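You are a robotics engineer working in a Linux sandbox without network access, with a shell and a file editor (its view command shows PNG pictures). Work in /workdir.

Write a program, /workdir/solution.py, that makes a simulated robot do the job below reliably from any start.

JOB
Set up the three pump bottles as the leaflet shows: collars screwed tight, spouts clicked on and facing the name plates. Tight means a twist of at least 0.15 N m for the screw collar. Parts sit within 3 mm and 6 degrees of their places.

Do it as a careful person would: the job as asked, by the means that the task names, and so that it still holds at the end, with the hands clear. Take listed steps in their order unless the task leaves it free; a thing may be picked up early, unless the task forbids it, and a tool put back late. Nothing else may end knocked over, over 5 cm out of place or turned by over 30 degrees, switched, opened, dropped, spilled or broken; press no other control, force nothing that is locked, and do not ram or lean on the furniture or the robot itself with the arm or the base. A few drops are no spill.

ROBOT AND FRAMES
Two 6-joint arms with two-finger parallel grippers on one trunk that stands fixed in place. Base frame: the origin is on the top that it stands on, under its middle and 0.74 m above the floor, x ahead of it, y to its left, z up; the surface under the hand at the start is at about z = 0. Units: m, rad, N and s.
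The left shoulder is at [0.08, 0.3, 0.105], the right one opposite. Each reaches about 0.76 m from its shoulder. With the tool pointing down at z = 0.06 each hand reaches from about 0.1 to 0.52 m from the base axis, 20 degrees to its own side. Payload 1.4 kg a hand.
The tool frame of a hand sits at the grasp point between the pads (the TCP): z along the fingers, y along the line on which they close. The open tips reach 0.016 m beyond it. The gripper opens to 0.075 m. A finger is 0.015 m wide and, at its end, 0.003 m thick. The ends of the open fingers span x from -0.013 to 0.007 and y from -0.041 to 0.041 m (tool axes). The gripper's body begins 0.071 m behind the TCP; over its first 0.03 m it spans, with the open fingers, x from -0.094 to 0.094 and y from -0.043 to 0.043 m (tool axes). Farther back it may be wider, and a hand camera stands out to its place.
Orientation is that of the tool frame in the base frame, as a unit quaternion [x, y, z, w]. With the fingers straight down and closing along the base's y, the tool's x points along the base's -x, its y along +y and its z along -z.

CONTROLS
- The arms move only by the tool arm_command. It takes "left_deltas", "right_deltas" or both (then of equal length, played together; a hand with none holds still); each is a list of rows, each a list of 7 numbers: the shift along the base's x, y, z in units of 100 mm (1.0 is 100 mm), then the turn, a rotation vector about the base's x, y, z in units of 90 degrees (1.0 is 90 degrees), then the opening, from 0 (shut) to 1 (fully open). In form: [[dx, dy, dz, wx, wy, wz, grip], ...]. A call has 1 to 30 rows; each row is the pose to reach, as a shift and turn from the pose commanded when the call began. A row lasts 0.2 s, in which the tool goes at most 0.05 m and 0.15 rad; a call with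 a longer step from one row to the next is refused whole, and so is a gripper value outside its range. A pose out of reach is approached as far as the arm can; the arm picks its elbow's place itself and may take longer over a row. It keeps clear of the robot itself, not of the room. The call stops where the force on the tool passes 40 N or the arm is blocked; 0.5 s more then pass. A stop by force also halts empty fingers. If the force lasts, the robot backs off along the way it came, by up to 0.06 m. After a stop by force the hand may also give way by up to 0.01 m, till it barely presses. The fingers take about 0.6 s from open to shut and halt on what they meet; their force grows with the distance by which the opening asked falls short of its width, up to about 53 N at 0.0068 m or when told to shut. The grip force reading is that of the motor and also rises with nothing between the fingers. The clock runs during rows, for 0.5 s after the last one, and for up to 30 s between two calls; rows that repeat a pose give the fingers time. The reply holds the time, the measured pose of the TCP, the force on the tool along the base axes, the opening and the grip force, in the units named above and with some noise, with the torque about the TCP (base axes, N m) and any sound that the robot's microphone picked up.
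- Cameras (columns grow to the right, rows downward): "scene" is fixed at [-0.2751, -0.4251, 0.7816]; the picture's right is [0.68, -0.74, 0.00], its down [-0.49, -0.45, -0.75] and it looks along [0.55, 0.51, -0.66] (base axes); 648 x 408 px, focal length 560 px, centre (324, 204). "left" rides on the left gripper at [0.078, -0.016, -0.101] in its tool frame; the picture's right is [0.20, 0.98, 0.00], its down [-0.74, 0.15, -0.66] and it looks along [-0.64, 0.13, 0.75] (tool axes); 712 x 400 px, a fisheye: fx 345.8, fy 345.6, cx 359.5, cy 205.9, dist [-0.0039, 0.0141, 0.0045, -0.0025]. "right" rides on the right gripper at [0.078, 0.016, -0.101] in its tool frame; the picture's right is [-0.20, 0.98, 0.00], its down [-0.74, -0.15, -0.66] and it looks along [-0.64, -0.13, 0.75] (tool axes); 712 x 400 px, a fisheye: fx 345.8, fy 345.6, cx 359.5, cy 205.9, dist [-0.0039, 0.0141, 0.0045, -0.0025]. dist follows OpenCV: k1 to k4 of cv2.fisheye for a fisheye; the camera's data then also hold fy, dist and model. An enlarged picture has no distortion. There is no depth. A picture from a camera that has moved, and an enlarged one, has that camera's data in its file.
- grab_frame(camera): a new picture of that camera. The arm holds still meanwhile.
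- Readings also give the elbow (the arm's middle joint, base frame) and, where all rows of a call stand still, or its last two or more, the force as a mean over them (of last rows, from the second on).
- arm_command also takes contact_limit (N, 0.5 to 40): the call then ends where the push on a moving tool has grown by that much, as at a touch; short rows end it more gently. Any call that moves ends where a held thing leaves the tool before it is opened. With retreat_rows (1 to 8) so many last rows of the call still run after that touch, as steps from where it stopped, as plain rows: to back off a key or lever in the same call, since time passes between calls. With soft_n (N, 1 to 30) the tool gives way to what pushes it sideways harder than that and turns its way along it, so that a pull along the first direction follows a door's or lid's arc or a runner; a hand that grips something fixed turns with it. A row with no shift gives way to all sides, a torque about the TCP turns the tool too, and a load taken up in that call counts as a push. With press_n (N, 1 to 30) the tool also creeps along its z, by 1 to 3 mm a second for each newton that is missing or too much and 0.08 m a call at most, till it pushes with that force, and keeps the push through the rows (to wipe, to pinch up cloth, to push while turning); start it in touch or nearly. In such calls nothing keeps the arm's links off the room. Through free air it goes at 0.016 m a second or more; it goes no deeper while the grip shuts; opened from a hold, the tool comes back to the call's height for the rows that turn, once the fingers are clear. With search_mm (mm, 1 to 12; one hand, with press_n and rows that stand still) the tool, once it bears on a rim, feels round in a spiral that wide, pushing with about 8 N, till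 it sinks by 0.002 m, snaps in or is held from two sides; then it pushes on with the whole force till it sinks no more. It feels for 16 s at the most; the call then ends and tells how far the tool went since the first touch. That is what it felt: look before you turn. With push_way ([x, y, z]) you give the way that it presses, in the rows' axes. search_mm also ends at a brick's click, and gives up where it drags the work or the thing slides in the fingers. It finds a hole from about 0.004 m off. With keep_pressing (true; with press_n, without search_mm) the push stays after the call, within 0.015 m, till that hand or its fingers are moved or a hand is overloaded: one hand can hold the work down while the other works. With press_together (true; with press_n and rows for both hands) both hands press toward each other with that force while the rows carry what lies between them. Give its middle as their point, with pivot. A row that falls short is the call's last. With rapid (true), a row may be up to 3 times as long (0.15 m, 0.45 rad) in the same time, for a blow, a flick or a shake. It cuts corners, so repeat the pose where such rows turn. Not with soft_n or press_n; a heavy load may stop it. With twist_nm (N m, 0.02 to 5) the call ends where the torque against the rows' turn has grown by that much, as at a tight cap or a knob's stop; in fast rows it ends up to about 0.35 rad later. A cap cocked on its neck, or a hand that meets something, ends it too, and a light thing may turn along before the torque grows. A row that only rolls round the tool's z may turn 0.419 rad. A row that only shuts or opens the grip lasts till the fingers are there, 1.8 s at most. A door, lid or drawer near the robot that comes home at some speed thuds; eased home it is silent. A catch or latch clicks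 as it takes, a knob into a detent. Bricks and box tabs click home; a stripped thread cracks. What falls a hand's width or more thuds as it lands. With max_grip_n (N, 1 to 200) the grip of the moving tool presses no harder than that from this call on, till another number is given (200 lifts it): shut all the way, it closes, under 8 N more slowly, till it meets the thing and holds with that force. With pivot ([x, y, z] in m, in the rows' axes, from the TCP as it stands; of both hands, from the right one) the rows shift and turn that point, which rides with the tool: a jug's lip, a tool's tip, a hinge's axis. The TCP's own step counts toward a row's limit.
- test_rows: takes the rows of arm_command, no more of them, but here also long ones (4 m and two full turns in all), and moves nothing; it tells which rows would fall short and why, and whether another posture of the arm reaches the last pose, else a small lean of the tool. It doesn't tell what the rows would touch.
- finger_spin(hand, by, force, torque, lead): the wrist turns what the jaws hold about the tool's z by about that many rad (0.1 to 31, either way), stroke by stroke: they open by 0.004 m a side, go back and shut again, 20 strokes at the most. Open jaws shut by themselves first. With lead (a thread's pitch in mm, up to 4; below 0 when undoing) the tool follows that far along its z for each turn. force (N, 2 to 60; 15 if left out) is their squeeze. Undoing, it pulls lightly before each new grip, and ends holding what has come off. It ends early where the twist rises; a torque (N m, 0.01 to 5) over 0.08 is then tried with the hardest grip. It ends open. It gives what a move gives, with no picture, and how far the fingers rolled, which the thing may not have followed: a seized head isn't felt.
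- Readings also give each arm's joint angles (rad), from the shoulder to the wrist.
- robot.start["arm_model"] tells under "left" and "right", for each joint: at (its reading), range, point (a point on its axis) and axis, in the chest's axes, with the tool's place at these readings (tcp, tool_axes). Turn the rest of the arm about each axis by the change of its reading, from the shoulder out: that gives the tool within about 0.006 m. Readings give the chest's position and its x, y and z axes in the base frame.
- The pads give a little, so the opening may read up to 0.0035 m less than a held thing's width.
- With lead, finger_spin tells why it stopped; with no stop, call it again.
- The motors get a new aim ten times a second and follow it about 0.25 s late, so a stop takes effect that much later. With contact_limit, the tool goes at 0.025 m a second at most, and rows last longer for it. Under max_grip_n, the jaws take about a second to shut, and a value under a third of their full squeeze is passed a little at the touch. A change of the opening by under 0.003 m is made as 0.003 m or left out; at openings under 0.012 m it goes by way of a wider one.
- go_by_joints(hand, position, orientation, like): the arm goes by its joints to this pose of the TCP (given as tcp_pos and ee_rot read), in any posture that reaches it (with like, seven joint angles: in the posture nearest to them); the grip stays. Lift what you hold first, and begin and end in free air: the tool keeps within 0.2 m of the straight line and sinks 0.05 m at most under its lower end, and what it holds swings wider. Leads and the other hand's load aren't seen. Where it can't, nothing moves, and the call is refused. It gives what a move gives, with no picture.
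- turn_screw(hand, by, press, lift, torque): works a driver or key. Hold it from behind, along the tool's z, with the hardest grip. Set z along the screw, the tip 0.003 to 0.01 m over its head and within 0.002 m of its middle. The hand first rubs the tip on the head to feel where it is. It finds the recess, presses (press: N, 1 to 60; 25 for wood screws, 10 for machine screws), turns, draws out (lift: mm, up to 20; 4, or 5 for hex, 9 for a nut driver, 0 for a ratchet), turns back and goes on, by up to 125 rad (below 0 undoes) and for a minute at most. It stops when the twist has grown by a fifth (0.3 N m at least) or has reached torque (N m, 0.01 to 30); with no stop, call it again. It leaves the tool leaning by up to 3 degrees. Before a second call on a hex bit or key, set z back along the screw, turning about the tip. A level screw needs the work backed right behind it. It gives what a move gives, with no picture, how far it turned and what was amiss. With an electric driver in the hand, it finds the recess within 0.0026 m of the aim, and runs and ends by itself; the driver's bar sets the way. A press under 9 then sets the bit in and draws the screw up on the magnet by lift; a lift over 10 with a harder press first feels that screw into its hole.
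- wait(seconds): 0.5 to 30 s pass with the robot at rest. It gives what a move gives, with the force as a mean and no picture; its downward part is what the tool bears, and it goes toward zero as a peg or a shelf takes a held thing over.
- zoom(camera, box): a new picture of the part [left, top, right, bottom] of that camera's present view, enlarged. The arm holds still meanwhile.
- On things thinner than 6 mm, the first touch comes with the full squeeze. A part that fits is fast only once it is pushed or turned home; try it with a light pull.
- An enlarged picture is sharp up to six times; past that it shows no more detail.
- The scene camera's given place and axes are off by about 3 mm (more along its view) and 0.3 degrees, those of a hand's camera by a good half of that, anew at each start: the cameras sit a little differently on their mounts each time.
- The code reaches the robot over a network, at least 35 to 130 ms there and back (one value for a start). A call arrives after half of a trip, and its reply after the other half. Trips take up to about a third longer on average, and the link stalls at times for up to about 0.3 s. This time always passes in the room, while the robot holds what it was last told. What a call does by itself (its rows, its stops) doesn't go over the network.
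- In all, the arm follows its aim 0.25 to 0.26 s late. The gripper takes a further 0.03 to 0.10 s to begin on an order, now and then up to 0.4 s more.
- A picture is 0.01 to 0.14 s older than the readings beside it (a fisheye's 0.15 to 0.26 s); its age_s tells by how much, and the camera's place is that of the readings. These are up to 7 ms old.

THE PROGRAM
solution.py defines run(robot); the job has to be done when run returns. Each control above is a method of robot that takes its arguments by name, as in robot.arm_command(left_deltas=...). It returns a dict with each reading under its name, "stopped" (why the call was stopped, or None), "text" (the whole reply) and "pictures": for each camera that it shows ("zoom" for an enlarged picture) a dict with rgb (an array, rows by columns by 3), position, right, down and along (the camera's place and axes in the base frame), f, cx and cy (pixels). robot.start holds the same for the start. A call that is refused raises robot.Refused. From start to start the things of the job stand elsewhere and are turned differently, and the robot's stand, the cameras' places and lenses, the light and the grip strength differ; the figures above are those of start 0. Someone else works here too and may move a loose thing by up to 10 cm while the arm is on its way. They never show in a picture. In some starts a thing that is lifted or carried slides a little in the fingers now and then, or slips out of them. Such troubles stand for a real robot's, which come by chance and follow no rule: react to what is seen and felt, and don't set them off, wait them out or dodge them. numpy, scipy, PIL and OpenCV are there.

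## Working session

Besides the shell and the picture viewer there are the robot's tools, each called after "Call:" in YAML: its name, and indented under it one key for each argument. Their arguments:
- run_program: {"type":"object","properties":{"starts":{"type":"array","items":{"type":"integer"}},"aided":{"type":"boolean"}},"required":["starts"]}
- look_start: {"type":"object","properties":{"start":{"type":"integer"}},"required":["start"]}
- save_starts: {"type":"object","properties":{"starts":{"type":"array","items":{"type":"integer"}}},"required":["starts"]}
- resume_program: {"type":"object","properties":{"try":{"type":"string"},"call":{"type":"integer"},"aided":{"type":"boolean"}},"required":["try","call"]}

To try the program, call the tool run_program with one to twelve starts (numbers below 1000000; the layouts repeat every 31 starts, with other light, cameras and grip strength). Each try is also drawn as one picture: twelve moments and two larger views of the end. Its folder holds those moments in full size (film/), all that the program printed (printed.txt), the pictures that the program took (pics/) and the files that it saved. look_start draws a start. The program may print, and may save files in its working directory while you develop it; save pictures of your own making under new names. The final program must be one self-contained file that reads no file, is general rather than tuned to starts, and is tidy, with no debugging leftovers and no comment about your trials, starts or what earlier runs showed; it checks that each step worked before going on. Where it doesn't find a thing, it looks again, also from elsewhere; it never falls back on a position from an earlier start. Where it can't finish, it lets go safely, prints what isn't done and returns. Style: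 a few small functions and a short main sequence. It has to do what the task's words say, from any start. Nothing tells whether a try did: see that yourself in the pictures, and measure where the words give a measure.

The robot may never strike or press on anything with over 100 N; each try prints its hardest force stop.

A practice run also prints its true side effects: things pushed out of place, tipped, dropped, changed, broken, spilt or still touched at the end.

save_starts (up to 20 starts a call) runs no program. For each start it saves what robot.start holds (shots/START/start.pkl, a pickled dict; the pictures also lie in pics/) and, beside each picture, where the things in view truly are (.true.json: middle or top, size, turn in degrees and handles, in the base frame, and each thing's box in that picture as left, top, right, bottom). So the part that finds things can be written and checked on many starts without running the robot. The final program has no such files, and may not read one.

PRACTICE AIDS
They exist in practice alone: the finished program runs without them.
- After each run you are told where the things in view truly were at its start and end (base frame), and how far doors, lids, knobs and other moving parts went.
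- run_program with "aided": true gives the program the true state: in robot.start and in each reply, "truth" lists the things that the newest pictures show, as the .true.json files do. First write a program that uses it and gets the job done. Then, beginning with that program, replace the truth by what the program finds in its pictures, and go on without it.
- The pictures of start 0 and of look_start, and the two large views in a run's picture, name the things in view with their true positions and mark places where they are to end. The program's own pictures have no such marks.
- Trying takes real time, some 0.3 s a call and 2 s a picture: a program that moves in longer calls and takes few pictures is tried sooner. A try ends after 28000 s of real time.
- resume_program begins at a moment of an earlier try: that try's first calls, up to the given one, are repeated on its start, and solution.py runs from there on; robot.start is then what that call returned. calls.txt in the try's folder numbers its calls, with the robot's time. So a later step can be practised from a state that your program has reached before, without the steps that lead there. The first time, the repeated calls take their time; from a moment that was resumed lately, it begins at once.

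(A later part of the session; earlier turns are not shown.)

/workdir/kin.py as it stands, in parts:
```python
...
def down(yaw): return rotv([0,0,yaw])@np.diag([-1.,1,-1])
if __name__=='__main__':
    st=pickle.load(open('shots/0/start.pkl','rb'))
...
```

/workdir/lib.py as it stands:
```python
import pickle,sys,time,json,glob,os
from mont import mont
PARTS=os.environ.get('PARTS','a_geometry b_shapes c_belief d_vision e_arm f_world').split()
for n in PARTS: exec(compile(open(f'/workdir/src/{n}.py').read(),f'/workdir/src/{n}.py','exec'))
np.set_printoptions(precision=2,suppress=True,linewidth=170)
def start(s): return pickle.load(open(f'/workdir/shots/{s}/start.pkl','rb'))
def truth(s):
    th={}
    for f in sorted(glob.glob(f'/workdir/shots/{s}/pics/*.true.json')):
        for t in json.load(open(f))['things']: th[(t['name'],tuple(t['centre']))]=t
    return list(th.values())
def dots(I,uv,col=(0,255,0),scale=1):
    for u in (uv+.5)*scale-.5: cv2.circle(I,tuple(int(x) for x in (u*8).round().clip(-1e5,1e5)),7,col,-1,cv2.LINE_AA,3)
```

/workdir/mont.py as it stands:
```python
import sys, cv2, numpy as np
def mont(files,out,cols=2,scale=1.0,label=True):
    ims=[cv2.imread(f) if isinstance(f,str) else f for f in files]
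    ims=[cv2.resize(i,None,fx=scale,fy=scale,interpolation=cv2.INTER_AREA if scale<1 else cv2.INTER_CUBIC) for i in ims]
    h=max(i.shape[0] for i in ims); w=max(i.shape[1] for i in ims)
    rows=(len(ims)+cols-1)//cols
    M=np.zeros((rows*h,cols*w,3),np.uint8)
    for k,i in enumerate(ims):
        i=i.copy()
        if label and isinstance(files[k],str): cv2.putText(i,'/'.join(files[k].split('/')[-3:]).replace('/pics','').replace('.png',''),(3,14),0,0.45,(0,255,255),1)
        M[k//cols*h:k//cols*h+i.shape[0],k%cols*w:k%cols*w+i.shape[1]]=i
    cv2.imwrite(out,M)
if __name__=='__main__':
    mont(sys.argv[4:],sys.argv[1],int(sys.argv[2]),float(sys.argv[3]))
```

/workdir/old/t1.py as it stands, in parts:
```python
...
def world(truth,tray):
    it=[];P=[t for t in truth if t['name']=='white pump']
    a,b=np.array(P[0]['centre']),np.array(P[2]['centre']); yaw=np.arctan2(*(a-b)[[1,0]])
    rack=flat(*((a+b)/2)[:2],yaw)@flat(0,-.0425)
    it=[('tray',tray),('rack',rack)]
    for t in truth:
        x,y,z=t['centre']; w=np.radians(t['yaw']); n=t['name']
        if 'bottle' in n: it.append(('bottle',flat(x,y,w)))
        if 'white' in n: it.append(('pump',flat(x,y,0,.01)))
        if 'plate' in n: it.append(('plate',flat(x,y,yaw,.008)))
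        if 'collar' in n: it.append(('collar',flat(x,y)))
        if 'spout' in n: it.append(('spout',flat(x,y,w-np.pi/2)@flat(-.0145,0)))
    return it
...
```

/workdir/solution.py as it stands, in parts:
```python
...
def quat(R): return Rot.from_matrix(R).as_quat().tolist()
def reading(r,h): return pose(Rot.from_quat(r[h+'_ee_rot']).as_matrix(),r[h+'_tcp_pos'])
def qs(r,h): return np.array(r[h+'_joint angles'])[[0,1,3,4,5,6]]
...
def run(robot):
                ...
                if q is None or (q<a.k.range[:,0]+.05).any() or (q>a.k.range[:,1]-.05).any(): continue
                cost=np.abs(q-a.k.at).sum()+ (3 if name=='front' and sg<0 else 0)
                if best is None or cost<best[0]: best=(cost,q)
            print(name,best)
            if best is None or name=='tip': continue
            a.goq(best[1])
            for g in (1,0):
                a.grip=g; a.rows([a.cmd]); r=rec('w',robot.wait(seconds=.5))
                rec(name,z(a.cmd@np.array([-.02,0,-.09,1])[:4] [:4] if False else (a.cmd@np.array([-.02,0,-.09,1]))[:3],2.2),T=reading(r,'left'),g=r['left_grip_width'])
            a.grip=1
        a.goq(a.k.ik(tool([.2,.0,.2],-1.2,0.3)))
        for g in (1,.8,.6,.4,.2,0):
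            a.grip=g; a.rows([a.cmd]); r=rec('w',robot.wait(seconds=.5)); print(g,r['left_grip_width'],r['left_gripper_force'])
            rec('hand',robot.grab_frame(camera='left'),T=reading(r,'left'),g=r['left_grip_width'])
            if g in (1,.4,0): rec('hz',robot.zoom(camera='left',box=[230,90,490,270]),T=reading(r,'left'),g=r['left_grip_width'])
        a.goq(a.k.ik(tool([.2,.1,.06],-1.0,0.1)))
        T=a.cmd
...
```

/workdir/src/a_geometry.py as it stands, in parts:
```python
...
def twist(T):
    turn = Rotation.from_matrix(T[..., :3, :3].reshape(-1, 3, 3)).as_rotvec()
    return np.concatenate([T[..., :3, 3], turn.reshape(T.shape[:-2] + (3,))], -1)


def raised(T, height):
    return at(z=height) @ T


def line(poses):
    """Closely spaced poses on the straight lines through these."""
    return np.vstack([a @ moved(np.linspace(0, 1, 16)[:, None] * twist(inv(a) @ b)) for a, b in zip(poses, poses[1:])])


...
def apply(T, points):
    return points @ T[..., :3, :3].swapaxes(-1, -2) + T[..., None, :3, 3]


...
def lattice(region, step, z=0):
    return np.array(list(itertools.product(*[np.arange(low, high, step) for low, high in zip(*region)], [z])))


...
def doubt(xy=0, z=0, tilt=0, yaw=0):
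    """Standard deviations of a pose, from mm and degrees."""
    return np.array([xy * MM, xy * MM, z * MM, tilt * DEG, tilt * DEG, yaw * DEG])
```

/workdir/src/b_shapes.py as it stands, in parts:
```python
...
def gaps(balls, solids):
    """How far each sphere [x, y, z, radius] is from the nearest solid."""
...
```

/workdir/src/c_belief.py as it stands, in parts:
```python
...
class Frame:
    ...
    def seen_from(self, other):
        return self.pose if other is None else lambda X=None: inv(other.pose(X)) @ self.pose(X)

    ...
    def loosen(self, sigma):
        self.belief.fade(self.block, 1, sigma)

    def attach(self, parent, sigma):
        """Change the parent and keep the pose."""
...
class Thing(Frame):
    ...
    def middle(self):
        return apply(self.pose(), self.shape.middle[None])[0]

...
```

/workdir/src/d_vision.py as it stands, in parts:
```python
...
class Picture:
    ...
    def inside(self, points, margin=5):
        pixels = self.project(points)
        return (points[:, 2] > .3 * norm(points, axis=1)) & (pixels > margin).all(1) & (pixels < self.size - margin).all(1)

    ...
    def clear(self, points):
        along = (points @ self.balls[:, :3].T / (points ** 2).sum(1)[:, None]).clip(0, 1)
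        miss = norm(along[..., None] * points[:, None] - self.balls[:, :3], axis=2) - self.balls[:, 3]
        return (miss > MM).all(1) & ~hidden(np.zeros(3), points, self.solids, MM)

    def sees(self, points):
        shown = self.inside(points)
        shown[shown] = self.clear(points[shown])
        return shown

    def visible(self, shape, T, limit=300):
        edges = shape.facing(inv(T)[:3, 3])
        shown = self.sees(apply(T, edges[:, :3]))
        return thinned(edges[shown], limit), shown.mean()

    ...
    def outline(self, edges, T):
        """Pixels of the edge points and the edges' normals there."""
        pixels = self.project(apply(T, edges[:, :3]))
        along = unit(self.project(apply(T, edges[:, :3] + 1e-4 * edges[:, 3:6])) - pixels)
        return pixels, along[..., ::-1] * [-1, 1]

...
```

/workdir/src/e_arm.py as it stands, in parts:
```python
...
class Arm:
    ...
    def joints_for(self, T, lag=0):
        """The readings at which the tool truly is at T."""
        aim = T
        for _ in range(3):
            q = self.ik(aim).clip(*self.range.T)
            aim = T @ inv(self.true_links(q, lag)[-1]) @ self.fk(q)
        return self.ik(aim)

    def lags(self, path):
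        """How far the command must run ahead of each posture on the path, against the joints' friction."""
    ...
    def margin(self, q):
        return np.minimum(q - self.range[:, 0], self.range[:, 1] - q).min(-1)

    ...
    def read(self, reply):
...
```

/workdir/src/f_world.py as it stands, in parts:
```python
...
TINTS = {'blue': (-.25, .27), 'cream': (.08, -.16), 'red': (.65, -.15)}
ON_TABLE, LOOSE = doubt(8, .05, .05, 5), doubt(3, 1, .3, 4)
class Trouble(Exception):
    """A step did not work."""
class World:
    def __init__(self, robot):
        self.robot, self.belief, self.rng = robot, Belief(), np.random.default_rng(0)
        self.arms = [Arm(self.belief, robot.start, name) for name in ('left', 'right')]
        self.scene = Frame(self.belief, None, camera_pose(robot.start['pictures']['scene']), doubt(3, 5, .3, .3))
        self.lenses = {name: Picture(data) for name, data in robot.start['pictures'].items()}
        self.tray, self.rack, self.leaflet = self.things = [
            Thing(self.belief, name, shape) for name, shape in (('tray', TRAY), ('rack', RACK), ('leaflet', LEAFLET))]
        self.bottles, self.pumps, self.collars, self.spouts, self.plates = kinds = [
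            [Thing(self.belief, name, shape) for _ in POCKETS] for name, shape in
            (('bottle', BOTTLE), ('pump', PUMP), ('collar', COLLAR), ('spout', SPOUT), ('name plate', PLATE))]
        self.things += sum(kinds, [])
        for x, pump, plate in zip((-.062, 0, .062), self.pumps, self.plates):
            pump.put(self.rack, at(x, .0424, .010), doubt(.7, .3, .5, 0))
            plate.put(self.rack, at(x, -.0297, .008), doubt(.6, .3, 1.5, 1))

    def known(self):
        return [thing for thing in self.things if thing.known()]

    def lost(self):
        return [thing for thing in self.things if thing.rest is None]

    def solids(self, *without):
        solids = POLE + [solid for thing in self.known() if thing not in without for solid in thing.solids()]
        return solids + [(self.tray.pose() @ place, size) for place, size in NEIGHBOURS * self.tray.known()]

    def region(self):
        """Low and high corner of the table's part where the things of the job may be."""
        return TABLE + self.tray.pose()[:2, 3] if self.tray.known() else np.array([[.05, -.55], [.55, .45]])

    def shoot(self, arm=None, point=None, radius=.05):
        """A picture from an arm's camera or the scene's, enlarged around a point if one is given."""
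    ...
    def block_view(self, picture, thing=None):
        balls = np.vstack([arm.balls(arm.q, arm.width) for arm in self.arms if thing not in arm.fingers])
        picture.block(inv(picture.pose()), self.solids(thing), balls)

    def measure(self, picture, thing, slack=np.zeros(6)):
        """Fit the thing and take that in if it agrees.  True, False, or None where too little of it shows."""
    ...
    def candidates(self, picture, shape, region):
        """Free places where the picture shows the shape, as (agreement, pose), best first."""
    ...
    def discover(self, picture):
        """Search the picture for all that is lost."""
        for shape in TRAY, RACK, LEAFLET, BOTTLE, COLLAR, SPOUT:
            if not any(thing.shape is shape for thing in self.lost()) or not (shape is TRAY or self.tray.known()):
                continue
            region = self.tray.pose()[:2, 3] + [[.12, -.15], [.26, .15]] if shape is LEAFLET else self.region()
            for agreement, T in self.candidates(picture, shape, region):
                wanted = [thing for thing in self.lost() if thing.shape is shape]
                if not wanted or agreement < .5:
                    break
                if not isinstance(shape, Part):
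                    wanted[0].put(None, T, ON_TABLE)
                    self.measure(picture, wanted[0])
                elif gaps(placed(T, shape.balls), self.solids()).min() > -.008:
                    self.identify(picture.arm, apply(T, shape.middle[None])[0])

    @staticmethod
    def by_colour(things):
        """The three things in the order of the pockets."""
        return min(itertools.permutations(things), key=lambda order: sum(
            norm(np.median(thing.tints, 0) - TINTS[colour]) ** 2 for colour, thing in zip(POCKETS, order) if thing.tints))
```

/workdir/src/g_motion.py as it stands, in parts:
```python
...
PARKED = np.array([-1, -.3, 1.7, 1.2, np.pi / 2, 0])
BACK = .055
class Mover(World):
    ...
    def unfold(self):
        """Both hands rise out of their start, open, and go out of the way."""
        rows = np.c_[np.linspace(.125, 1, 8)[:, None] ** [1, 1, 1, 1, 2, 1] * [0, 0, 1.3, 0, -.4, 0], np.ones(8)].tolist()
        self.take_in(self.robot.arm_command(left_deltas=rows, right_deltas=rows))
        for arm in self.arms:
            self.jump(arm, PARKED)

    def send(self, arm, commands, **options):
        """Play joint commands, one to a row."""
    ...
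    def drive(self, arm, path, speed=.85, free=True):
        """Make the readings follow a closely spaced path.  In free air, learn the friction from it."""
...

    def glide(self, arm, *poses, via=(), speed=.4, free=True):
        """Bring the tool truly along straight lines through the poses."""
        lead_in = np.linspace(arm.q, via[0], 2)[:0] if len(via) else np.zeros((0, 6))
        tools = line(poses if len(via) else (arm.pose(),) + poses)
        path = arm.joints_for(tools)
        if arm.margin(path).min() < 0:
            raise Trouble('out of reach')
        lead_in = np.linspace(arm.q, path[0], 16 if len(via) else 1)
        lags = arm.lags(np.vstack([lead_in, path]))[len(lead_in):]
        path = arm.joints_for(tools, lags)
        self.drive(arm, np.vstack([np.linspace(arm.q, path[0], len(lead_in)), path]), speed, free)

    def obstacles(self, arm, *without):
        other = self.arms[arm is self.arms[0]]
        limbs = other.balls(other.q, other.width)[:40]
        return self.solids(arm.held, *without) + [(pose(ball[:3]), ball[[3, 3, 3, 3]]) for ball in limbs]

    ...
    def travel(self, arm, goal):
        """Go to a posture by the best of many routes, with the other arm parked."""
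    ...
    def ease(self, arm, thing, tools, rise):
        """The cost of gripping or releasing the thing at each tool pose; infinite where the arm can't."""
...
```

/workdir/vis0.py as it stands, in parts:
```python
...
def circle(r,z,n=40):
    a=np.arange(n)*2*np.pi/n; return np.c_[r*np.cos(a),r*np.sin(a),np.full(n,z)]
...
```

```bash
cd /workdir && python3 - <<'EOF'
p='src/g_motion.py'; s=open(p).read()
a=s.index('    def glide'); b=s.index('    def obstacles')
s=s[:a]+'''    def glide(self, arm, *poses, speed=.4, free=True):
        """Bring the tool truly along straight lines through the poses, the first of which is near."""
        tools = line(poses)
        path = arm.joints_for(tools)
        if arm.margin(path).min() < 0:
            raise Trouble('out of reach')
        path = arm.joints_for(tools, arm.lags(np.vstack([np.linspace(arm.q, path[0], 8), path]))[8:])
        self.drive(arm, np.vstack([np.linspace(arm.q, path[0], 8), path]), speed, free)

    def run_in(self, arm, *poses, speed=.12, free=True):
        """Glide with a run-up in every joint, so that their friction is the same each time."""
        first, second = arm.joints_for(np.array(poses[:2]))
        run_up = first - np.sign(second - first + .12 * DEG) * DEG
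        self.drive(arm, np.vstack([np.linspace(arm.q, first, 8), np.linspace(first, run_up, 8)]), .4, False)
        self.glide(arm, *poses, speed=speed, free=free)

    def grip(self, arm, opening, force=60):
        arm.opening = opening
        self.send(arm, arm.command[None], max_grip_n=force)

'''+s[b:]
open(p,'w').write(s)
p='src/f_world.py'; s=open(p).read()
s=s.replace('''                    self.identify(picture.arm, apply(T, shape.middle[None])[0])
''','''                    self.identify(picture.arm, apply(T, shape.middle[None])[0])

    def covered(self, picture, points):
        """Where a small part would have shown whole in the picture."""
        self.block_view(picture)
        view = inv(picture.pose())
        near = norm(apply(view, points), axis=1) < 2 * picture.pose()[2, 3]
        return near & np.all([picture.sees(apply(view, points + .012 * side)) for side in FACES[:16:4]], 0)
''')
open(p,'w').write(s)
EOF
cat > src/h_task.py <<'EOF'
# ---------------------------------------------------------------- handling parts

class Seat(collections.namedtuple('Seat', 'parent rest entry')):
    """Where a part belongs on its parent, and the height over that at which it begins to go in."""

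    def pose(self, height=0):
        return raised(self.parent.pose() @ self.rest if self.parent else self.rest, height)


class Worker(Mover):
    def survey(self):
        """Find everything, and let each arm learn its errors from views of the tray."""
        self.unfold()
        self.discover(self.shoot())
        for arm in self.arms:
            for thing in self.tray, self.rack:
                if thing.known():
                    self.view([arm], apply(thing.pose(), thing.shape.edges[:, :3]))
                    self.look(arm)
        self.search()

    def search(self):
        """Look for what is lost, from ever new places."""
        unseen = []
        for _ in range(12):
            if not self.lost():
                return
            if len(unseen) < 8:
                unseen = lattice(self.region(), .015, .01)
                bases = [(at(*arm.points[0]), np.array([.04, .04, .1, .04])) for arm in self.arms]
                unseen = unseen[gaps(np.c_[unseen, unseen[:, 2]], self.solids() + bases) > .005]
                picture = self.look()
            else:
                picture = self.look(self.view(self.arms, unseen))
            self.discover(picture)
            unseen = unseen[~self.covered(picture, unseen)]
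        if self.lost():
            raise Trouble(f'found no {self.lost()[0].name}')

    def costs(self, thing, T, rise):
        """The cost of each arm's grasps of the thing if it stood at T."""
        return np.array([self.ease(arm, thing, T @ thing.shape.grasps, rise) for arm in self.arms])

    def plan(self, thing, seat):
        """The best arm and grasp that take the thing to the seat, and the cost."""
        there = self.costs(thing, seat.pose(), seat.entry + .015)
        total = self.costs(thing, thing.pose(), self.rise(thing)) + (there.min(-1, keepdims=True) if thing.shape.symmetric else there)
        total += .5 * np.array([norm(arm.q - PARKED) < .2 for arm in self.arms])[:, None, None]
        k, *grasp = np.unravel_index(total.argmin(), total.shape)
        return self.arms[k], thing.shape.grasps[tuple(grasp)], total.min()

    @staticmethod
    def rise(thing):
        return .1 if thing.shape is PUMP else .035

    def inspect(self, arm, thing):
        """Measure the thing with the arm's camera; it is lost if it isn't there."""
        picture = self.look(arm)
        if not picture.found[thing] and not self.measure(picture, thing, doubt(8, 1, 1, 10)):
            thing.rest = thing.parent = None
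            raise Trouble(f'the {thing.name} is not where it was')

    def pick(self, arm, thing, grasp):
        shape = thing.shape
        arm.opening = shape.gape
        self.travel(arm, arm.joints_for(thing.pose() @ grasp @ at(z=-BACK)))
        self.inspect(arm, thing)
        self.look(arm, thing.middle(), .07)
        tool = thing.pose() @ grasp
        self.glide(arm, tool @ at(z=-BACK), tool, speed=.25)
        self.inspect(arm, thing)
        self.say('off', twist(inv(thing.pose() @ grasp) @ arm.pose()))
        self.grip(arm, 0, shape.force)
        if abs(arm.width - shape.width + .001) > .004:
            raise Trouble(f'no hold on the {thing.name}')
        self.hold(arm, thing, grasp)
        self.look(arm, thing.middle(), .06)
        self.say('in hand', twist(grasp @ thing.seen_from(arm)()))
        self.glide(arm, arm.pose(), raised(arm.pose(), self.rise(thing)), speed=.3)

    def hold(self, arm, thing, grasp):
        """The thing now rides with the hand, which has centred and squared it."""
        arm.held, shape = thing, thing.shape
        thing.attach(arm, doubt(1, .5, 1, 2))
        square = shape.centre @ at(yaw=np.arctan2(-grasp[0, 1], grasp[1, 1]))
        flat = shape in (BOTTLE, PLATE)
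        self.belief.pin(lambda X: grasp_frame(X), 0) if False else None
        self.belief.pin(lambda X: inv(square) @ grasp @ thing.seen_from(arm)(X) @ square,
                        np.array([1, .2 * MM, 1, .4 * DEG, 1, .5 * DEG if flat else 1]))

    def check_hold(self, arm):
        """Measure how the held thing sits in the fingers."""
        thing = arm.held
        thing.loosen(doubt(.15, .15, .3, .2))
        picture = self.look(arm, thing.middle(), .07)
        if not picture.found[thing] and not self.measure(picture, thing, doubt(4, 4, 8, 5)):
            raise Trouble(f'the {thing.name} has slipped')

    def aim(self, arm, seat, height):
        """The tool pose that holds the thing at that height over its seat."""
        return seat.pose(height) @ inv(arm.held.seen_from(arm)())

    def error(self, arm, seat, height):
        return twist(inv(seat.pose(height)) @ arm.held.pose())

    def carry(self, arm, seat):
        """Take the held thing over its seat, turned as suits the arm best.  Returns the seat so turned."""
        thing = arm.held
        self.check_hold(arm)
        costs = self.ease(arm, thing, seat.pose() @ thing.shape.turns @ inv(thing.seen_from(arm)()), seat.entry + .015)
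        if np.isinf(costs.min()):
            raise Trouble('out of reach')
        seat = seat._replace(rest=seat.rest @ thing.shape.turns[costs.argmin()])
        self.travel(arm, arm.joints_for(self.aim(arm, seat, seat.entry + .015)))
        self.look(arm)
        self.check_hold(arm)
        return seat

    def enter(self, arm, seat, depth):
        """Rehearse the way down to just over the seat's rim, then go that deep past it."""
        for _ in range(5):
            self.run_in(arm, *(self.aim(arm, seat, seat.entry + h) for h in (.01, .003)))
            self.check_hold(arm)
            self.look(None, arm.held.pose()[:3, 3], .07)
            self.say('rehearsed', self.error(arm, seat, seat.entry + .003))
            self.run_in(arm, *(self.aim(arm, seat, seat.entry + h) for h in (.01, -depth)), free=False)
            self.say('entered', self.error(arm, seat, seat.entry - depth))
            self.check_hold(arm)
            self.say('seen', self.error(arm, seat, seat.entry - depth))
            if self.error(arm, seat, seat.entry - depth)[2] < depth / 2:
                return
        raise Trouble(f'the {arm.held.name} does not go in')

    def release(self, arm, seat, sigma):
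        thing, arm.held = arm.held, None
        self.grip(arm, thing.shape.gape - .004)
        thing.put(seat.parent, seat.rest, sigma)
        self.glide(arm, arm.pose(), arm.pose() @ at(z=-BACK))
        self.look(arm)


EOF
sed -i '/grasp_frame/d' src/h_task.py
cat > dev.py <<'EOF'
# ---- dev harness
import pickle, time, traceback, os
np.set_printoptions(precision=2, suppress=True, linewidth=200)
U6 = np.array([MM] * 3 + [DEG] * 3)
class Spy:
    def __init__(s, robot): s.r, s.start, s.Refused, s.n, s.truth, s.t = robot, robot.start, robot.Refused, 0, [], 0
    def __getattr__(s, name):
        def call(**k):
            s.n += 1; r = getattr(s.r, name)(**k); s.t = r.get('time', s.t)
            if r.get('pictures') and 'truth' in r: s.truth = r['truth']
            extra = [l for l in r['text'].split('\n') if not l.startswith(('time', 'left_', 'right_', 'chest', 'left joints allow', 'right joints allow'))]
            if extra and name not in ('zoom', 'grab_frame'): print(f'   [{s.n} {name}]', ' | '.join(extra)[:400])
            return r
        return call
class Dev(Worker):
    notes = []
    def say(s, *a):
        print(f'{s.robot.n:4d} {s.robot.t:6.1f}', *[x / U6 if isinstance(x, np.ndarray) and x.shape == (6,) else x for x in a])
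    def note(s, picture, thing, T, J, slack, fit):
        if fit: s.notes.append((thing, fit, slack.any()))
    def look(s, arm=None, point=None, radius=.05):
        s.notes.clear(); T0 = arm.pose() if arm else None
        p = super().look(arm, point, radius)
        print(f'{s.robot.n:4d}   look', arm.name[0] if arm else 's', 'w' if point is None else 'z', (twist(inv(T0) @ arm.pose()) / U6).round(1) if arm else '',
              ' '.join(f"{t.name[:2]}{f.agreement*100:.0f}{'' if p.found.get(t) else '?' if p.found.get(t) is None else '!'}" for t, f, _ in s.notes))
        s.overlay(p); return p
    def overlay(s, p):
        I = p.data['rgb'][..., ::-1].copy()
        for th in (p.arm.fingers if p.arm else []) + s.known():
            T = inv(p.pose()) @ th.pose()
            if not p.inside(apply(T, th.shape.edges[::7, :3])).any(): continue
            s.block_view(p, th); E, _ = p.visible(th.shape, T, 150)
            for u in (p.outline(E, T)[0] if len(E) else []): cv2.circle(I, tuple(int(x) for x in (u * 8).round()), 6, (0, 255, 0), -1, cv2.LINE_AA, 3)
        cv2.imwrite(f'o{s.robot.n:04d}.jpg', I)
    def identify(s, arm, point):
        n = len(s.lost()); before = s.lost(); super().identify(arm, point)
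        s.say('identify', (point / MM).round(), [t.name for t in before if t.rest is not None])
    def plan(s, thing, seat):
        t = time.process_time(); r = super().plan(thing, seat); g = r[1]
        s.say('plan', thing.name, (thing.pose()[:3, 3] / MM).round(), r[0].name, 'tilt', round(np.arctan2(-g[2, 0], -g[2, 2]) / DEG), 'cost', round(r[2], 2), f'{time.process_time()-t:.1f}s'); return r
    def compare(s, names=''):
        for t in s.robot.truth:
            c = np.array(t['centre'])
            th = min(s.known(), key=lambda th: norm(th.pose()[:2, 3] - c[:2]) + .05 * (th.name.split()[-1] not in t['name']))
            if th.name.split()[-1] in t['name'] and names in t['name']: print('      true', t['name'], (c / MM).round(), t['foot_top_z'], 'yaw', t['yaw'], 'tilt', t['tilt'], '| est', twist(th.pose()) / U6)
    def save(s, name):
        r, s.robot = s.robot, None; frames = [None] + s.things + s.arms
        st = dict(start=r.start, x=s.belief.x, P=s.belief.P, white={k: l.white for k, l in s.lenses.items()},
                  things=[(next(i for i, f in enumerate(frames) if f is t.parent), t.rest, t.tints) for t in s.things],
                  arms=[(a.q, a.command, a.lead, a.opening, a.width, a.read_pose, next(i for i, f in enumerate(frames) if f is a.held), [f.rest for f in a.fingers]) for a in s.arms])
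        s.robot = r; pickle.dump(st, open(f'ck_{name}.pkl', 'wb')); s.say('CHECKPOINT', name)
    @classmethod
    def load(cls, robot, path, n=0):
        st = pickle.load(open(path, 'rb')); spy = Spy(robot); spy.start = st['start']; spy.n = n; s = cls(spy); frames = [None] + s.things + s.arms
        s.belief.x, s.belief.P = st['x'], st['P']
        for k, w in st['white'].items(): s.lenses[k].white = w
        for t, (i, rest, tints) in zip(s.things, st['things']): t.parent, t.rest, t.tints = frames[i], rest, tints
        for a, (a.q, a.command, a.lead, a.opening, a.width, a.read_pose, i, fr) in zip(s.arms, st['arms']):
            a.held = frames[i]
            for f, r in zip(a.fingers, fr): f.rest = r
        return s
EOF
cat > build.sh <<'EOF'
#!/bin/bash
# build.sh extra files...
cd /workdir; cat src/[a-h]_*.py "$@" > solution.py; python3 -m py_compile solution.py && wc -l solution.py
EOF
chmod +x build.sh
cat > x1.py <<'EOF'
def run(robot):
    w = Dev(Spy(robot))
    try:
        w.survey(); w.look(); w.compare(); w.save('survey')
        print([np.round(np.median(b.tints, 0), 2) for b in w.bottles], [np.round(np.median(b.tints, 0), 2) if b.tints else None for b in w.plates])
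        for y, b in zip(POCKETS.values(), w.by_colour(w.bottles)):
            seat = Seat(w.tray, at(.014, y * MM, .003), .0307)
            arm, grasp, cost = w.plan(b, seat)
            w.pick(arm, b, grasp); seat = w.carry(arm, seat); w.enter(arm, seat, .008)
            w.glide(arm, arm.pose(), w.aim(arm, seat, -.003), speed=.2, free=False); w.say('down', w.error(arm, seat, 0))
            w.release(arm, seat, doubt(1, 2, .2, 1.5)); w.say('sits', twist(inv(seat.pose()) @ b.pose())); w.compare('bottle')
        w.save('bottles')
        b, p = w.by_colour(w.bottles)[0], w.pumps[0]
        seat = Seat(b, at(z=.016), .088)
        arm, grasp, cost = w.plan(p, seat)
        w.pick(arm, p, grasp); seat = w.carry(arm, seat); w.look(None, p.pose()[:3, 3] + [0, 0, .06], .07); w.save('pump')
    except Exception:
        traceback.print_exc(file=__import__('sys').stdout)
EOF
./build.sh dev.py x1.py
sed -i "s/e_arm f_world'/e_arm f_world g_motion h_task'/" lib.py
cat > t_fake.py <<'EOF'
# offline: fake robot with ideal motion, truth-filled world; tests planner only
from lib import *
class Fake:
    Refused=RuntimeError
    def __init__(s,st): s.start=st; s.t=0; s.T={h:pose(st[h+'_tcp_pos'],Rotation.from_quat(st[h+'_ee_rot']).as_rotvec()) for h in('left','right')}; s.w={'left':.075,'right':.075}
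    def rep(s):
        r={'stopped':None,'text':''}
        for h,T in s.T.items(): r.update({h+'_tcp_pos':T[:3,3],h+'_ee_rot':Rotation.from_matrix(T[:3,:3]).as_quat(),h+'_grip_width':s.w[h]})
        return r
    def go_by_joints(s,hand,position,orientation): s.T[hand]=pose(position,Rotation.from_quat(orientation).as_rotvec()); return s.rep()
    def arm_command(s,**k):
        for h in s.T:
            rows=k.get(h+'_deltas')
            if rows is None: continue
            T0=prev=s.T[h]; s.t+=.2*len(rows)+.5
            for r in np.array(rows):
                T=pose(turn=r[3:6]*np.pi/2)@T0; T[:3,3]=T0[:3,3]+r[:3]/10; d=twist(inv(prev)@T); prev=T
                assert norm(d[:3])<=.05 and norm(d[3:])<=.15,d
            s.T[h]=T; s.w[h]=r[6]*.075
        return s.rep()
def world(s,cls=None):
    st=start(s); W=(cls or Worker)(Fake(st)); W.identify=lambda *a:0
    W.robot.grab_frame=lambda camera:{'pictures':st['pictures']}
    f=f'/tmp/fix{s}.pkl'
    if not os.path.exists(f):
        p=W.shoot(); res=[]
        for th in W.things[:3]:
            reg=W.tray.pose()[:2,3]+[[.12,-.15],[.26,.15]] if th is W.leaflet else W.region()
            c=W.candidates(p,th.shape,reg); print(s,th.name,[(round(a,2),(T[:2,3]/MM).round()) for a,T in c[:2]])
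            th.put(None,c[0][1] if c else None,ON_TABLE); res.append(th.rest)
        pickle.dump(res,open(f,'wb'))
    for th,T in zip(W.things,pickle.load(open(f,'rb'))): th.put(None,T,ON_TABLE)
    tr=truth(s); pu=sorted([t['centre'] for t in tr if t['name']=='white pump'])
    if len(pu)==3:
        pu=np.array(pu); yaw=np.arctan2(*(pu[2]-pu[0])[1::-1]); W.rack.put(None,at(*pu[1,:2],0,yaw)@at(0,-.0424),ON_TABLE)
    for key,ths in(('bottle',W.bottles),('collar',W.collars),('spout',W.spouts)):
        for th,t in zip(ths,[t for t in tr if key in t['name']]):
            T=at(*t['centre'][:2],0,(t['yaw']-90)*DEG); th.put(None,T@at(-.0145) if key=='spout' else T,ON_TABLE)
            if key=='bottle': th.tints=[TINTS[t['name'].split()[0]]]
    return W
if __name__=='__main__':
  for s in map(int,sys.argv[1:]):
    W=world(s); W.unfold(); t0=time.time()
    for a in W.arms: W.view([a],apply(W.tray.pose(),TRAY.edges[:,:3]))
    out=[]
    B=W.by_colour(W.bottles); ys=[y*MM for y in POCKETS.values()]
    jobs=[(b,Seat(W.tray,at(.014,y,.003),.0307)) for b,y in zip(B,ys)]+[(p,Seat(b,at(z=.016),.088)) for p,b in zip(W.pumps,B)]+[(p,Seat(b,at(z=.093),.047)) for p,b in zip(W.collars,B)]+[(p,Seat(W.tray,at(.014,y,.133,np.pi),.01)) for p,y in zip(W.spouts,ys)]+[(p,Seat(W.tray,at(-.037,y,.022),.012)) for p,y in zip(W.plates,[ys[1],ys[0],ys[2]])]
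    for th,seat in jobs:
        if th.known():
            a,g,c=W.plan(th,seat); out.append(f"{th.name[0]}{a.name[0].upper()}{round(np.arctan2(-g[2,0],-g[2,2])/DEG)}:{c:.1f}")
        th.put(seat.parent,seat.rest,LOOSE)
    print(s,*out,f'{time.time()-t0:.0f}s')
EOF
python3 t_fake.py 0 1 2 3 4 5 6 7 8 9 > /tmp/a.txt 2>&1 & python3 t_fake.py 10 11 12 13 14 15 16 17 18 19 > /tmp/b.txt 2>&1; wait; cat /tmp/a.txt /tmp/b.txt
```

```text
1152 solution.py
0 tray [(np.float64(0.93), array([335.,  50.])), (np.float64(0.62), array([334., 123.]))]
0 rack [(np.float64(0.95), array([307., 264.])), (np.float64(0.68), array([ 451., -311.]))]
0 leaflet [(np.float64(0.92), array([522.,  22.])), (np.float64(0.78), array([514., -78.]))]
0 bL10:1.3 bR20:1.5 bR20:2.0 pL30:2.3 pL30:2.5 pL30:2.9 cL20:2.0 cL20:2.9 sL30:3.1 sL30:4.0 sL-45:inf nL-45:inf nL-45:inf nL-45:inf 3s
1 tray [(np.float64(0.98), array([344., -39.])), (np.float64(0.72), array([344., -16.]))]
1 rack [(np.float64(0.92), array([378., 169.])), (np.float64(0.55), array([357., 173.]))]
1 leaflet [(np.float64(0.85), array([ 536., -157.])), (np.float64(0.41), array([464., 133.]))]
1 bR20:1.6 bR20:1.9 bR10:1.2 pL30:2.6 pL30:2.9 pL50:5.2 cL20:1.9 cR20:1.6 cL-45:inf sR30:2.7 sR-30:2.2 sR20:1.4 nL-45:inf nL-45:inf nL-45:inf 5s
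2 tray [(np.float64(0.94), array([340., -36.])), (np.float64(0.73), array([339.,  38.]))]
2 rack [(np.float64(0.92), array([407., 175.])), (np.float64(0.56), array([397., 192.]))]
2 leaflet [(np.float64(0.36), array([537., -88.])), (np.float64(0.36), array([ 540., -107.]))]
2 bR20:1.4 bR10:1.5 bR10:0.9 pL30:2.6 pL30:3.0 pL40:4.5 cR20:2.1 cR30:3.1 cR20:2.1 sL-30:3.6 sL40:4.6 sR20:2.0 nR-45:7.2 nL-45:inf nL-45:inf 5s
3 tray [(np.float64(0.96), array([ 335., -138.])), (np.float64(0.7), array([335., -63.]))]
3 rack [(np.float64(0.88), array([384.,  62.])), (np.float64(0.61), array([  40., -456.]))]
3 leaflet [(np.float64(0.89), array([ 531., -150.])), (np.float64(0.75), array([ 531., -252.]))]
3 bR10:1.2 bR10:1.2 bR0:0.7 pR30:2.8 pR40:3.5 pR50:4.7 cR20:1.7 cR-15:2.0 cR10:1.4 sL-45:inf sR20:1.1 sR20:1.0 nL-45:7.1 nL-45:inf nL-45:inf 4s
4 tray [(np.float64(1.0), array([343., -43.])), (np.float64(0.64), array([343.,  31.]))]
4 rack [(np.float64(0.95), array([369., 192.])), (np.float64(0.59), array([ 661., -215.]))]
4 leaflet [(np.float64(0.68), array([533., -46.])), (np.float64(0.59), array([ 539., -140.]))]
4 bR20:1.5 bR10:1.1 bR10:1.0 pL30:2.6 pL30:2.9 pL50:5.2 cL20:1.9 cR20:1.5 cR20:2.3 sL-45:inf sL-45:inf sR20:1.4 nL-45:inf nL-45:inf nL-45:inf 4s
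5 tray [(np.float64(1.0), array([ 341., -138.])), (np.float64(0.64), array([342., -63.]))]
5 rack [(np.float64(0.91), array([407., 111.])), (np.float64(0.59), array([ 608., -215.]))]
5 leaflet [(np.float64(0.88), array([525., -44.])), (np.float64(0.71), array([ 524., -147.]))]
5 bR10:2.1 bR20:1.8 bR10:1.2 pL30:3.4 pL40:4.2 pR60:6.3 cR20:1.6 cR20:1.9 cR10:1.5 sR20:1.5 sR20:1.5 sL-45:inf nL-45:inf nL-45:inf nL-45:inf 4s
6 tray [(np.float64(0.92), array([336.,  57.])), (np.float64(0.79), array([336., -18.]))]
6 rack [(np.float64(0.96), array([328., 291.])), (np.float64(0.68), array([324., 251.]))]
6 leaflet [(np.float64(0.91), array([534.,  49.])), (np.float64(0.73), array([534.,  -9.]))]
6 bR30:2.7 bR20:2.1 bR30:2.8 pL30:2.3 pL30:2.6 pL30:2.9 cL10:2.5 cL20:2.1 cL-15:3.2 sL20:1.9 sR30:2.9 sL-45:inf nL-45:inf nL-45:inf nL-45:inf 4s
7 tray [(np.float64(1.0), array([340., -38.])), (np.float64(0.64), array([340.,  37.]))]
7 rack [(np.float64(0.92), array([360., 171.])), (np.float64(0.65), array([402., 173.]))]
7 leaflet [(np.float64(0.9), array([530., -63.])), (np.float64(0.79), array([ 529., -165.]))]
7 bR20:1.4 bR20:2.0 bR10:0.8 pL30:2.5 pL30:2.9 pL40:4.5 cR20:2.1 cR20:1.9 cR40:4.6 sL-45:inf sL-45:inf sR20:1.8 nL-45:inf nL-45:inf nL-45:inf 4s
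8 tray [(np.float64(0.93), array([346.,  67.])), (np.float64(0.77), array([346.,  -9.]))]
8 rack [(np.float64(0.93), array([427., 274.])), (np.float64(0.55), array([ 499., -296.]))]
8 leaflet [(np.float64(0.81), array([550.,  56.])), (np.float64(0.56), array([549., 162.]))]
8 bR40:3.4 bL20:2.3 bR20:1.6 pL30:2.5 pL30:2.7 pL50:5.2 cL-15:2.5 cL20:2.0 cR20:2.4 sR40:3.8 sL-45:inf sL-45:inf nL-45:inf nL-45:inf nL-45:inf 4s
9 tray [(np.float64(0.95), array([296.,   2.])), (np.float64(0.6), array([296.,  77.]))]
9 rack [(np.float64(0.93), array([331., 230.])), (np.float64(0.63), array([339., 265.]))]
9 leaflet [(np.float64(0.55), array([496.,  92.])), (np.float64(0.54), array([497.,  22.]))]
9 bR20:1.7 bR10:1.0 bR10:0.7 pL30:2.3 pL30:2.6 pL30:3.5 cL-15:1.9 cL20:1.9 cR20:1.8 sR30:2.1 sL-45:inf sL-45:inf nL-45:inf nL-45:inf nL-45:inf 4s
10 tray [(np.float64(0.98), array([345., -91.])), (np.float64(0.63), array([345., -16.]))]
10 rack [(np.float64(0.95), array([353., 137.])), (np.float64(0.62), array([388., 125.]))]
10 leaflet [(np.float64(0.83), array([503., -40.])), (np.float64(0.7), array([ 506., -143.]))]
10 bR10:1.7 bR10:0.8 bR10:0.8 pL30:2.7 pL40:3.9 pR50:4.9 cR20:1.6 cR20:1.7 cR20:1.6 sR30:2.0 sR30:2.7 sR20:1.7 nL-45:inf nL-45:inf nL-45:inf 4s
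11 tray [(np.float64(0.98), array([ 340., -141.])), (np.float64(0.63), array([340., -66.]))]
11 rack [(np.float64(0.91), array([411.,  78.])), (np.float64(0.77), array([  42., -476.]))]
11 leaflet [(np.float64(0.9), array([ 537., -152.])), (np.float64(0.8), array([ 537., -254.]))]
11 bR10:1.3 bR10:0.8 bR0:0.8 pL30:3.5 pL40:4.2 pR50:4.9 cR20:2.1 cR20:1.5 cR10:1.6 sL-45:inf sR-30:2.8 sL-45:inf nL-45:inf nL-45:inf nL-45:inf 3s
12 tray [(np.float64(0.98), array([290.,  18.])), (np.float64(0.62), array([290., -56.]))]
12 rack [(np.float64(0.91), array([304., 240.])), (np.float64(0.67), array([608., 314.]))]
12 leaflet [(np.float64(0.8), array([489.,   8.])), (np.float64(0.61), array([489., 110.]))]
12 bR20:1.5 bR10:1.2 bR10:0.8 pL30:2.3 pL30:2.5 pL30:2.8 cL20:2.4 cL-15:3.3 cR20:1.7 sR30:2.6 sR20:3.8 sL-45:inf nL-45:inf nL-45:inf nL-45:inf 4s
13 tray [(np.float64(0.61), array([ 339., -252.])), (np.float64(0.61), array([ 340., -198.]))]
13 rack [(np.float64(0.63), array([ 612., -207.])), (np.float64(0.62), array([623., 173.]))]
13 leaflet [(np.float64(0.49), array([ 532., -252.])), (np.float64(0.45), array([ 566., -250.]))]
13 bR10:1.3 bR10:1.3 bR20:1.7 pR30:2.0 pR30:2.1 pR30:2.3 cR10:1.3 cR-15:1.9 cR10:1.7 sR20:1.3 sR20:1.5 sL-45:inf nL-45:inf nL-45:inf nL-45:inf 3s
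14 tray [(np.float64(0.9), array([333.,  57.])), (np.float64(0.82), array([333., -17.]))]
14 rack [(np.float64(0.89), array([341., 294.])), (np.float64(0.52), array([112., 221.]))]
14 leaflet [(np.float64(0.57), array([536., 159.])), (np.float64(0.56), array([530., 143.]))]
14 bL10:1.6 bR20:1.5 bR10:1.5 pL30:2.3 pL30:2.6 pL30:3.1 cL20:1.9 cR30:2.4 cL20:3.2 sR40:3.4 sR30:2.3 sR20:2.2 nL-45:inf nL-45:inf nL-45:inf 5s
15 tray [(np.float64(0.97), array([339.,  62.])), (np.float64(0.59), array([338., -13.]))]
15 rack [(np.float64(0.86), array([354., 280.])), (np.float64(0.57), array([616., 146.]))]
15 leaflet [(np.float64(0.89), array([538.,  50.])), (np.float64(0.82), array([537., -52.]))]
15 bR30:2.4 bR20:2.0 bR10:1.5 pL30:2.3 pL30:2.6 pL30:2.9 cL-30:4.3 cL20:2.4 cL20:3.0 sL20:2.4 sL20:2.8 sL-45:inf nL-45:inf nL-45:inf nL-45:inf 5s
16 tray [(np.float64(0.96), array([343.,  60.])), (np.float64(0.7), array([343., -15.]))]
16 rack [(np.float64(0.96), array([398., 299.])), (np.float64(0.58), array([609.,  19.]))]
16 leaflet [(np.float64(0.9), array([540.,  36.])), (np.float64(0.81), array([541., -68.]))]
16 bL-45:inf bR20:1.8 bR20:2.1 pL30:2.4 pL30:2.7 pL30:3.0 cL20:2.0 cL-15:3.5 cL20:2.2 sL30:2.3 sR30:2.4 sL20:3.8 nL-45:inf nL-45:inf nL-45:inf 4s
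17 tray [(np.float64(0.98), array([347.,  63.])), (np.float64(0.61), array([347., 139.]))]
17 rack [(np.float64(0.88), array([413., 289.])), (np.float64(0.57), array([628., 146.]))]
17 leaflet [(np.float64(0.76), array([550.,  54.])), (np.float64(0.7), array([548., -45.]))]
17 bL-15:2.0 bR20:1.7 bR20:2.1 pL30:2.5 pL30:2.7 pL30:3.1 cL20:1.8 cL-15:2.9 cR20:1.6 sL-45:inf sR30:3.0 sR20:2.1 nL-45:inf nL-45:inf nL-45:inf 4s
18 tray [(np.float64(0.98), array([343., -37.])), (np.float64(0.87), array([ 343., -112.]))]
18 rack [(np.float64(0.93), array([424., 198.])), (np.float64(0.58), array([612.,  41.]))]
18 leaflet [(np.float64(0.84), array([546., -48.])), (np.float64(0.67), array([545.,  58.]))]
18 bR20:1.5 bR10:1.4 bR20:1.8 pL30:2.7 pL30:3.0 pL40:4.7 cL-15:2.5 cR20:1.9 cR20:1.3 sL20:2.0 sR20:1.7 sL-45:inf nL-45:inf nL-45:inf nL-45:inf 4s
19 tray [(np.float64(0.98), array([339., -40.])), (np.float64(0.59), array([339.,  34.]))]
19 rack [(np.float64(0.91), array([410., 206.])), (np.float64(0.56), array([616.,  42.]))]
19 leaflet [(np.float64(0.89), array([541., -50.])), (np.float64(0.64), array([542., -34.]))]
19 bL20:2.4 bR10:1.1 bR20:1.8 pL30:2.6 pL30:3.0 pL40:4.7 cL20:2.2 cR20:1.7 cR20:1.8 sL20:2.3 sL-45:inf sR20:1.8 nL-45:inf nL-45:inf nL-45:inf 5s
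```

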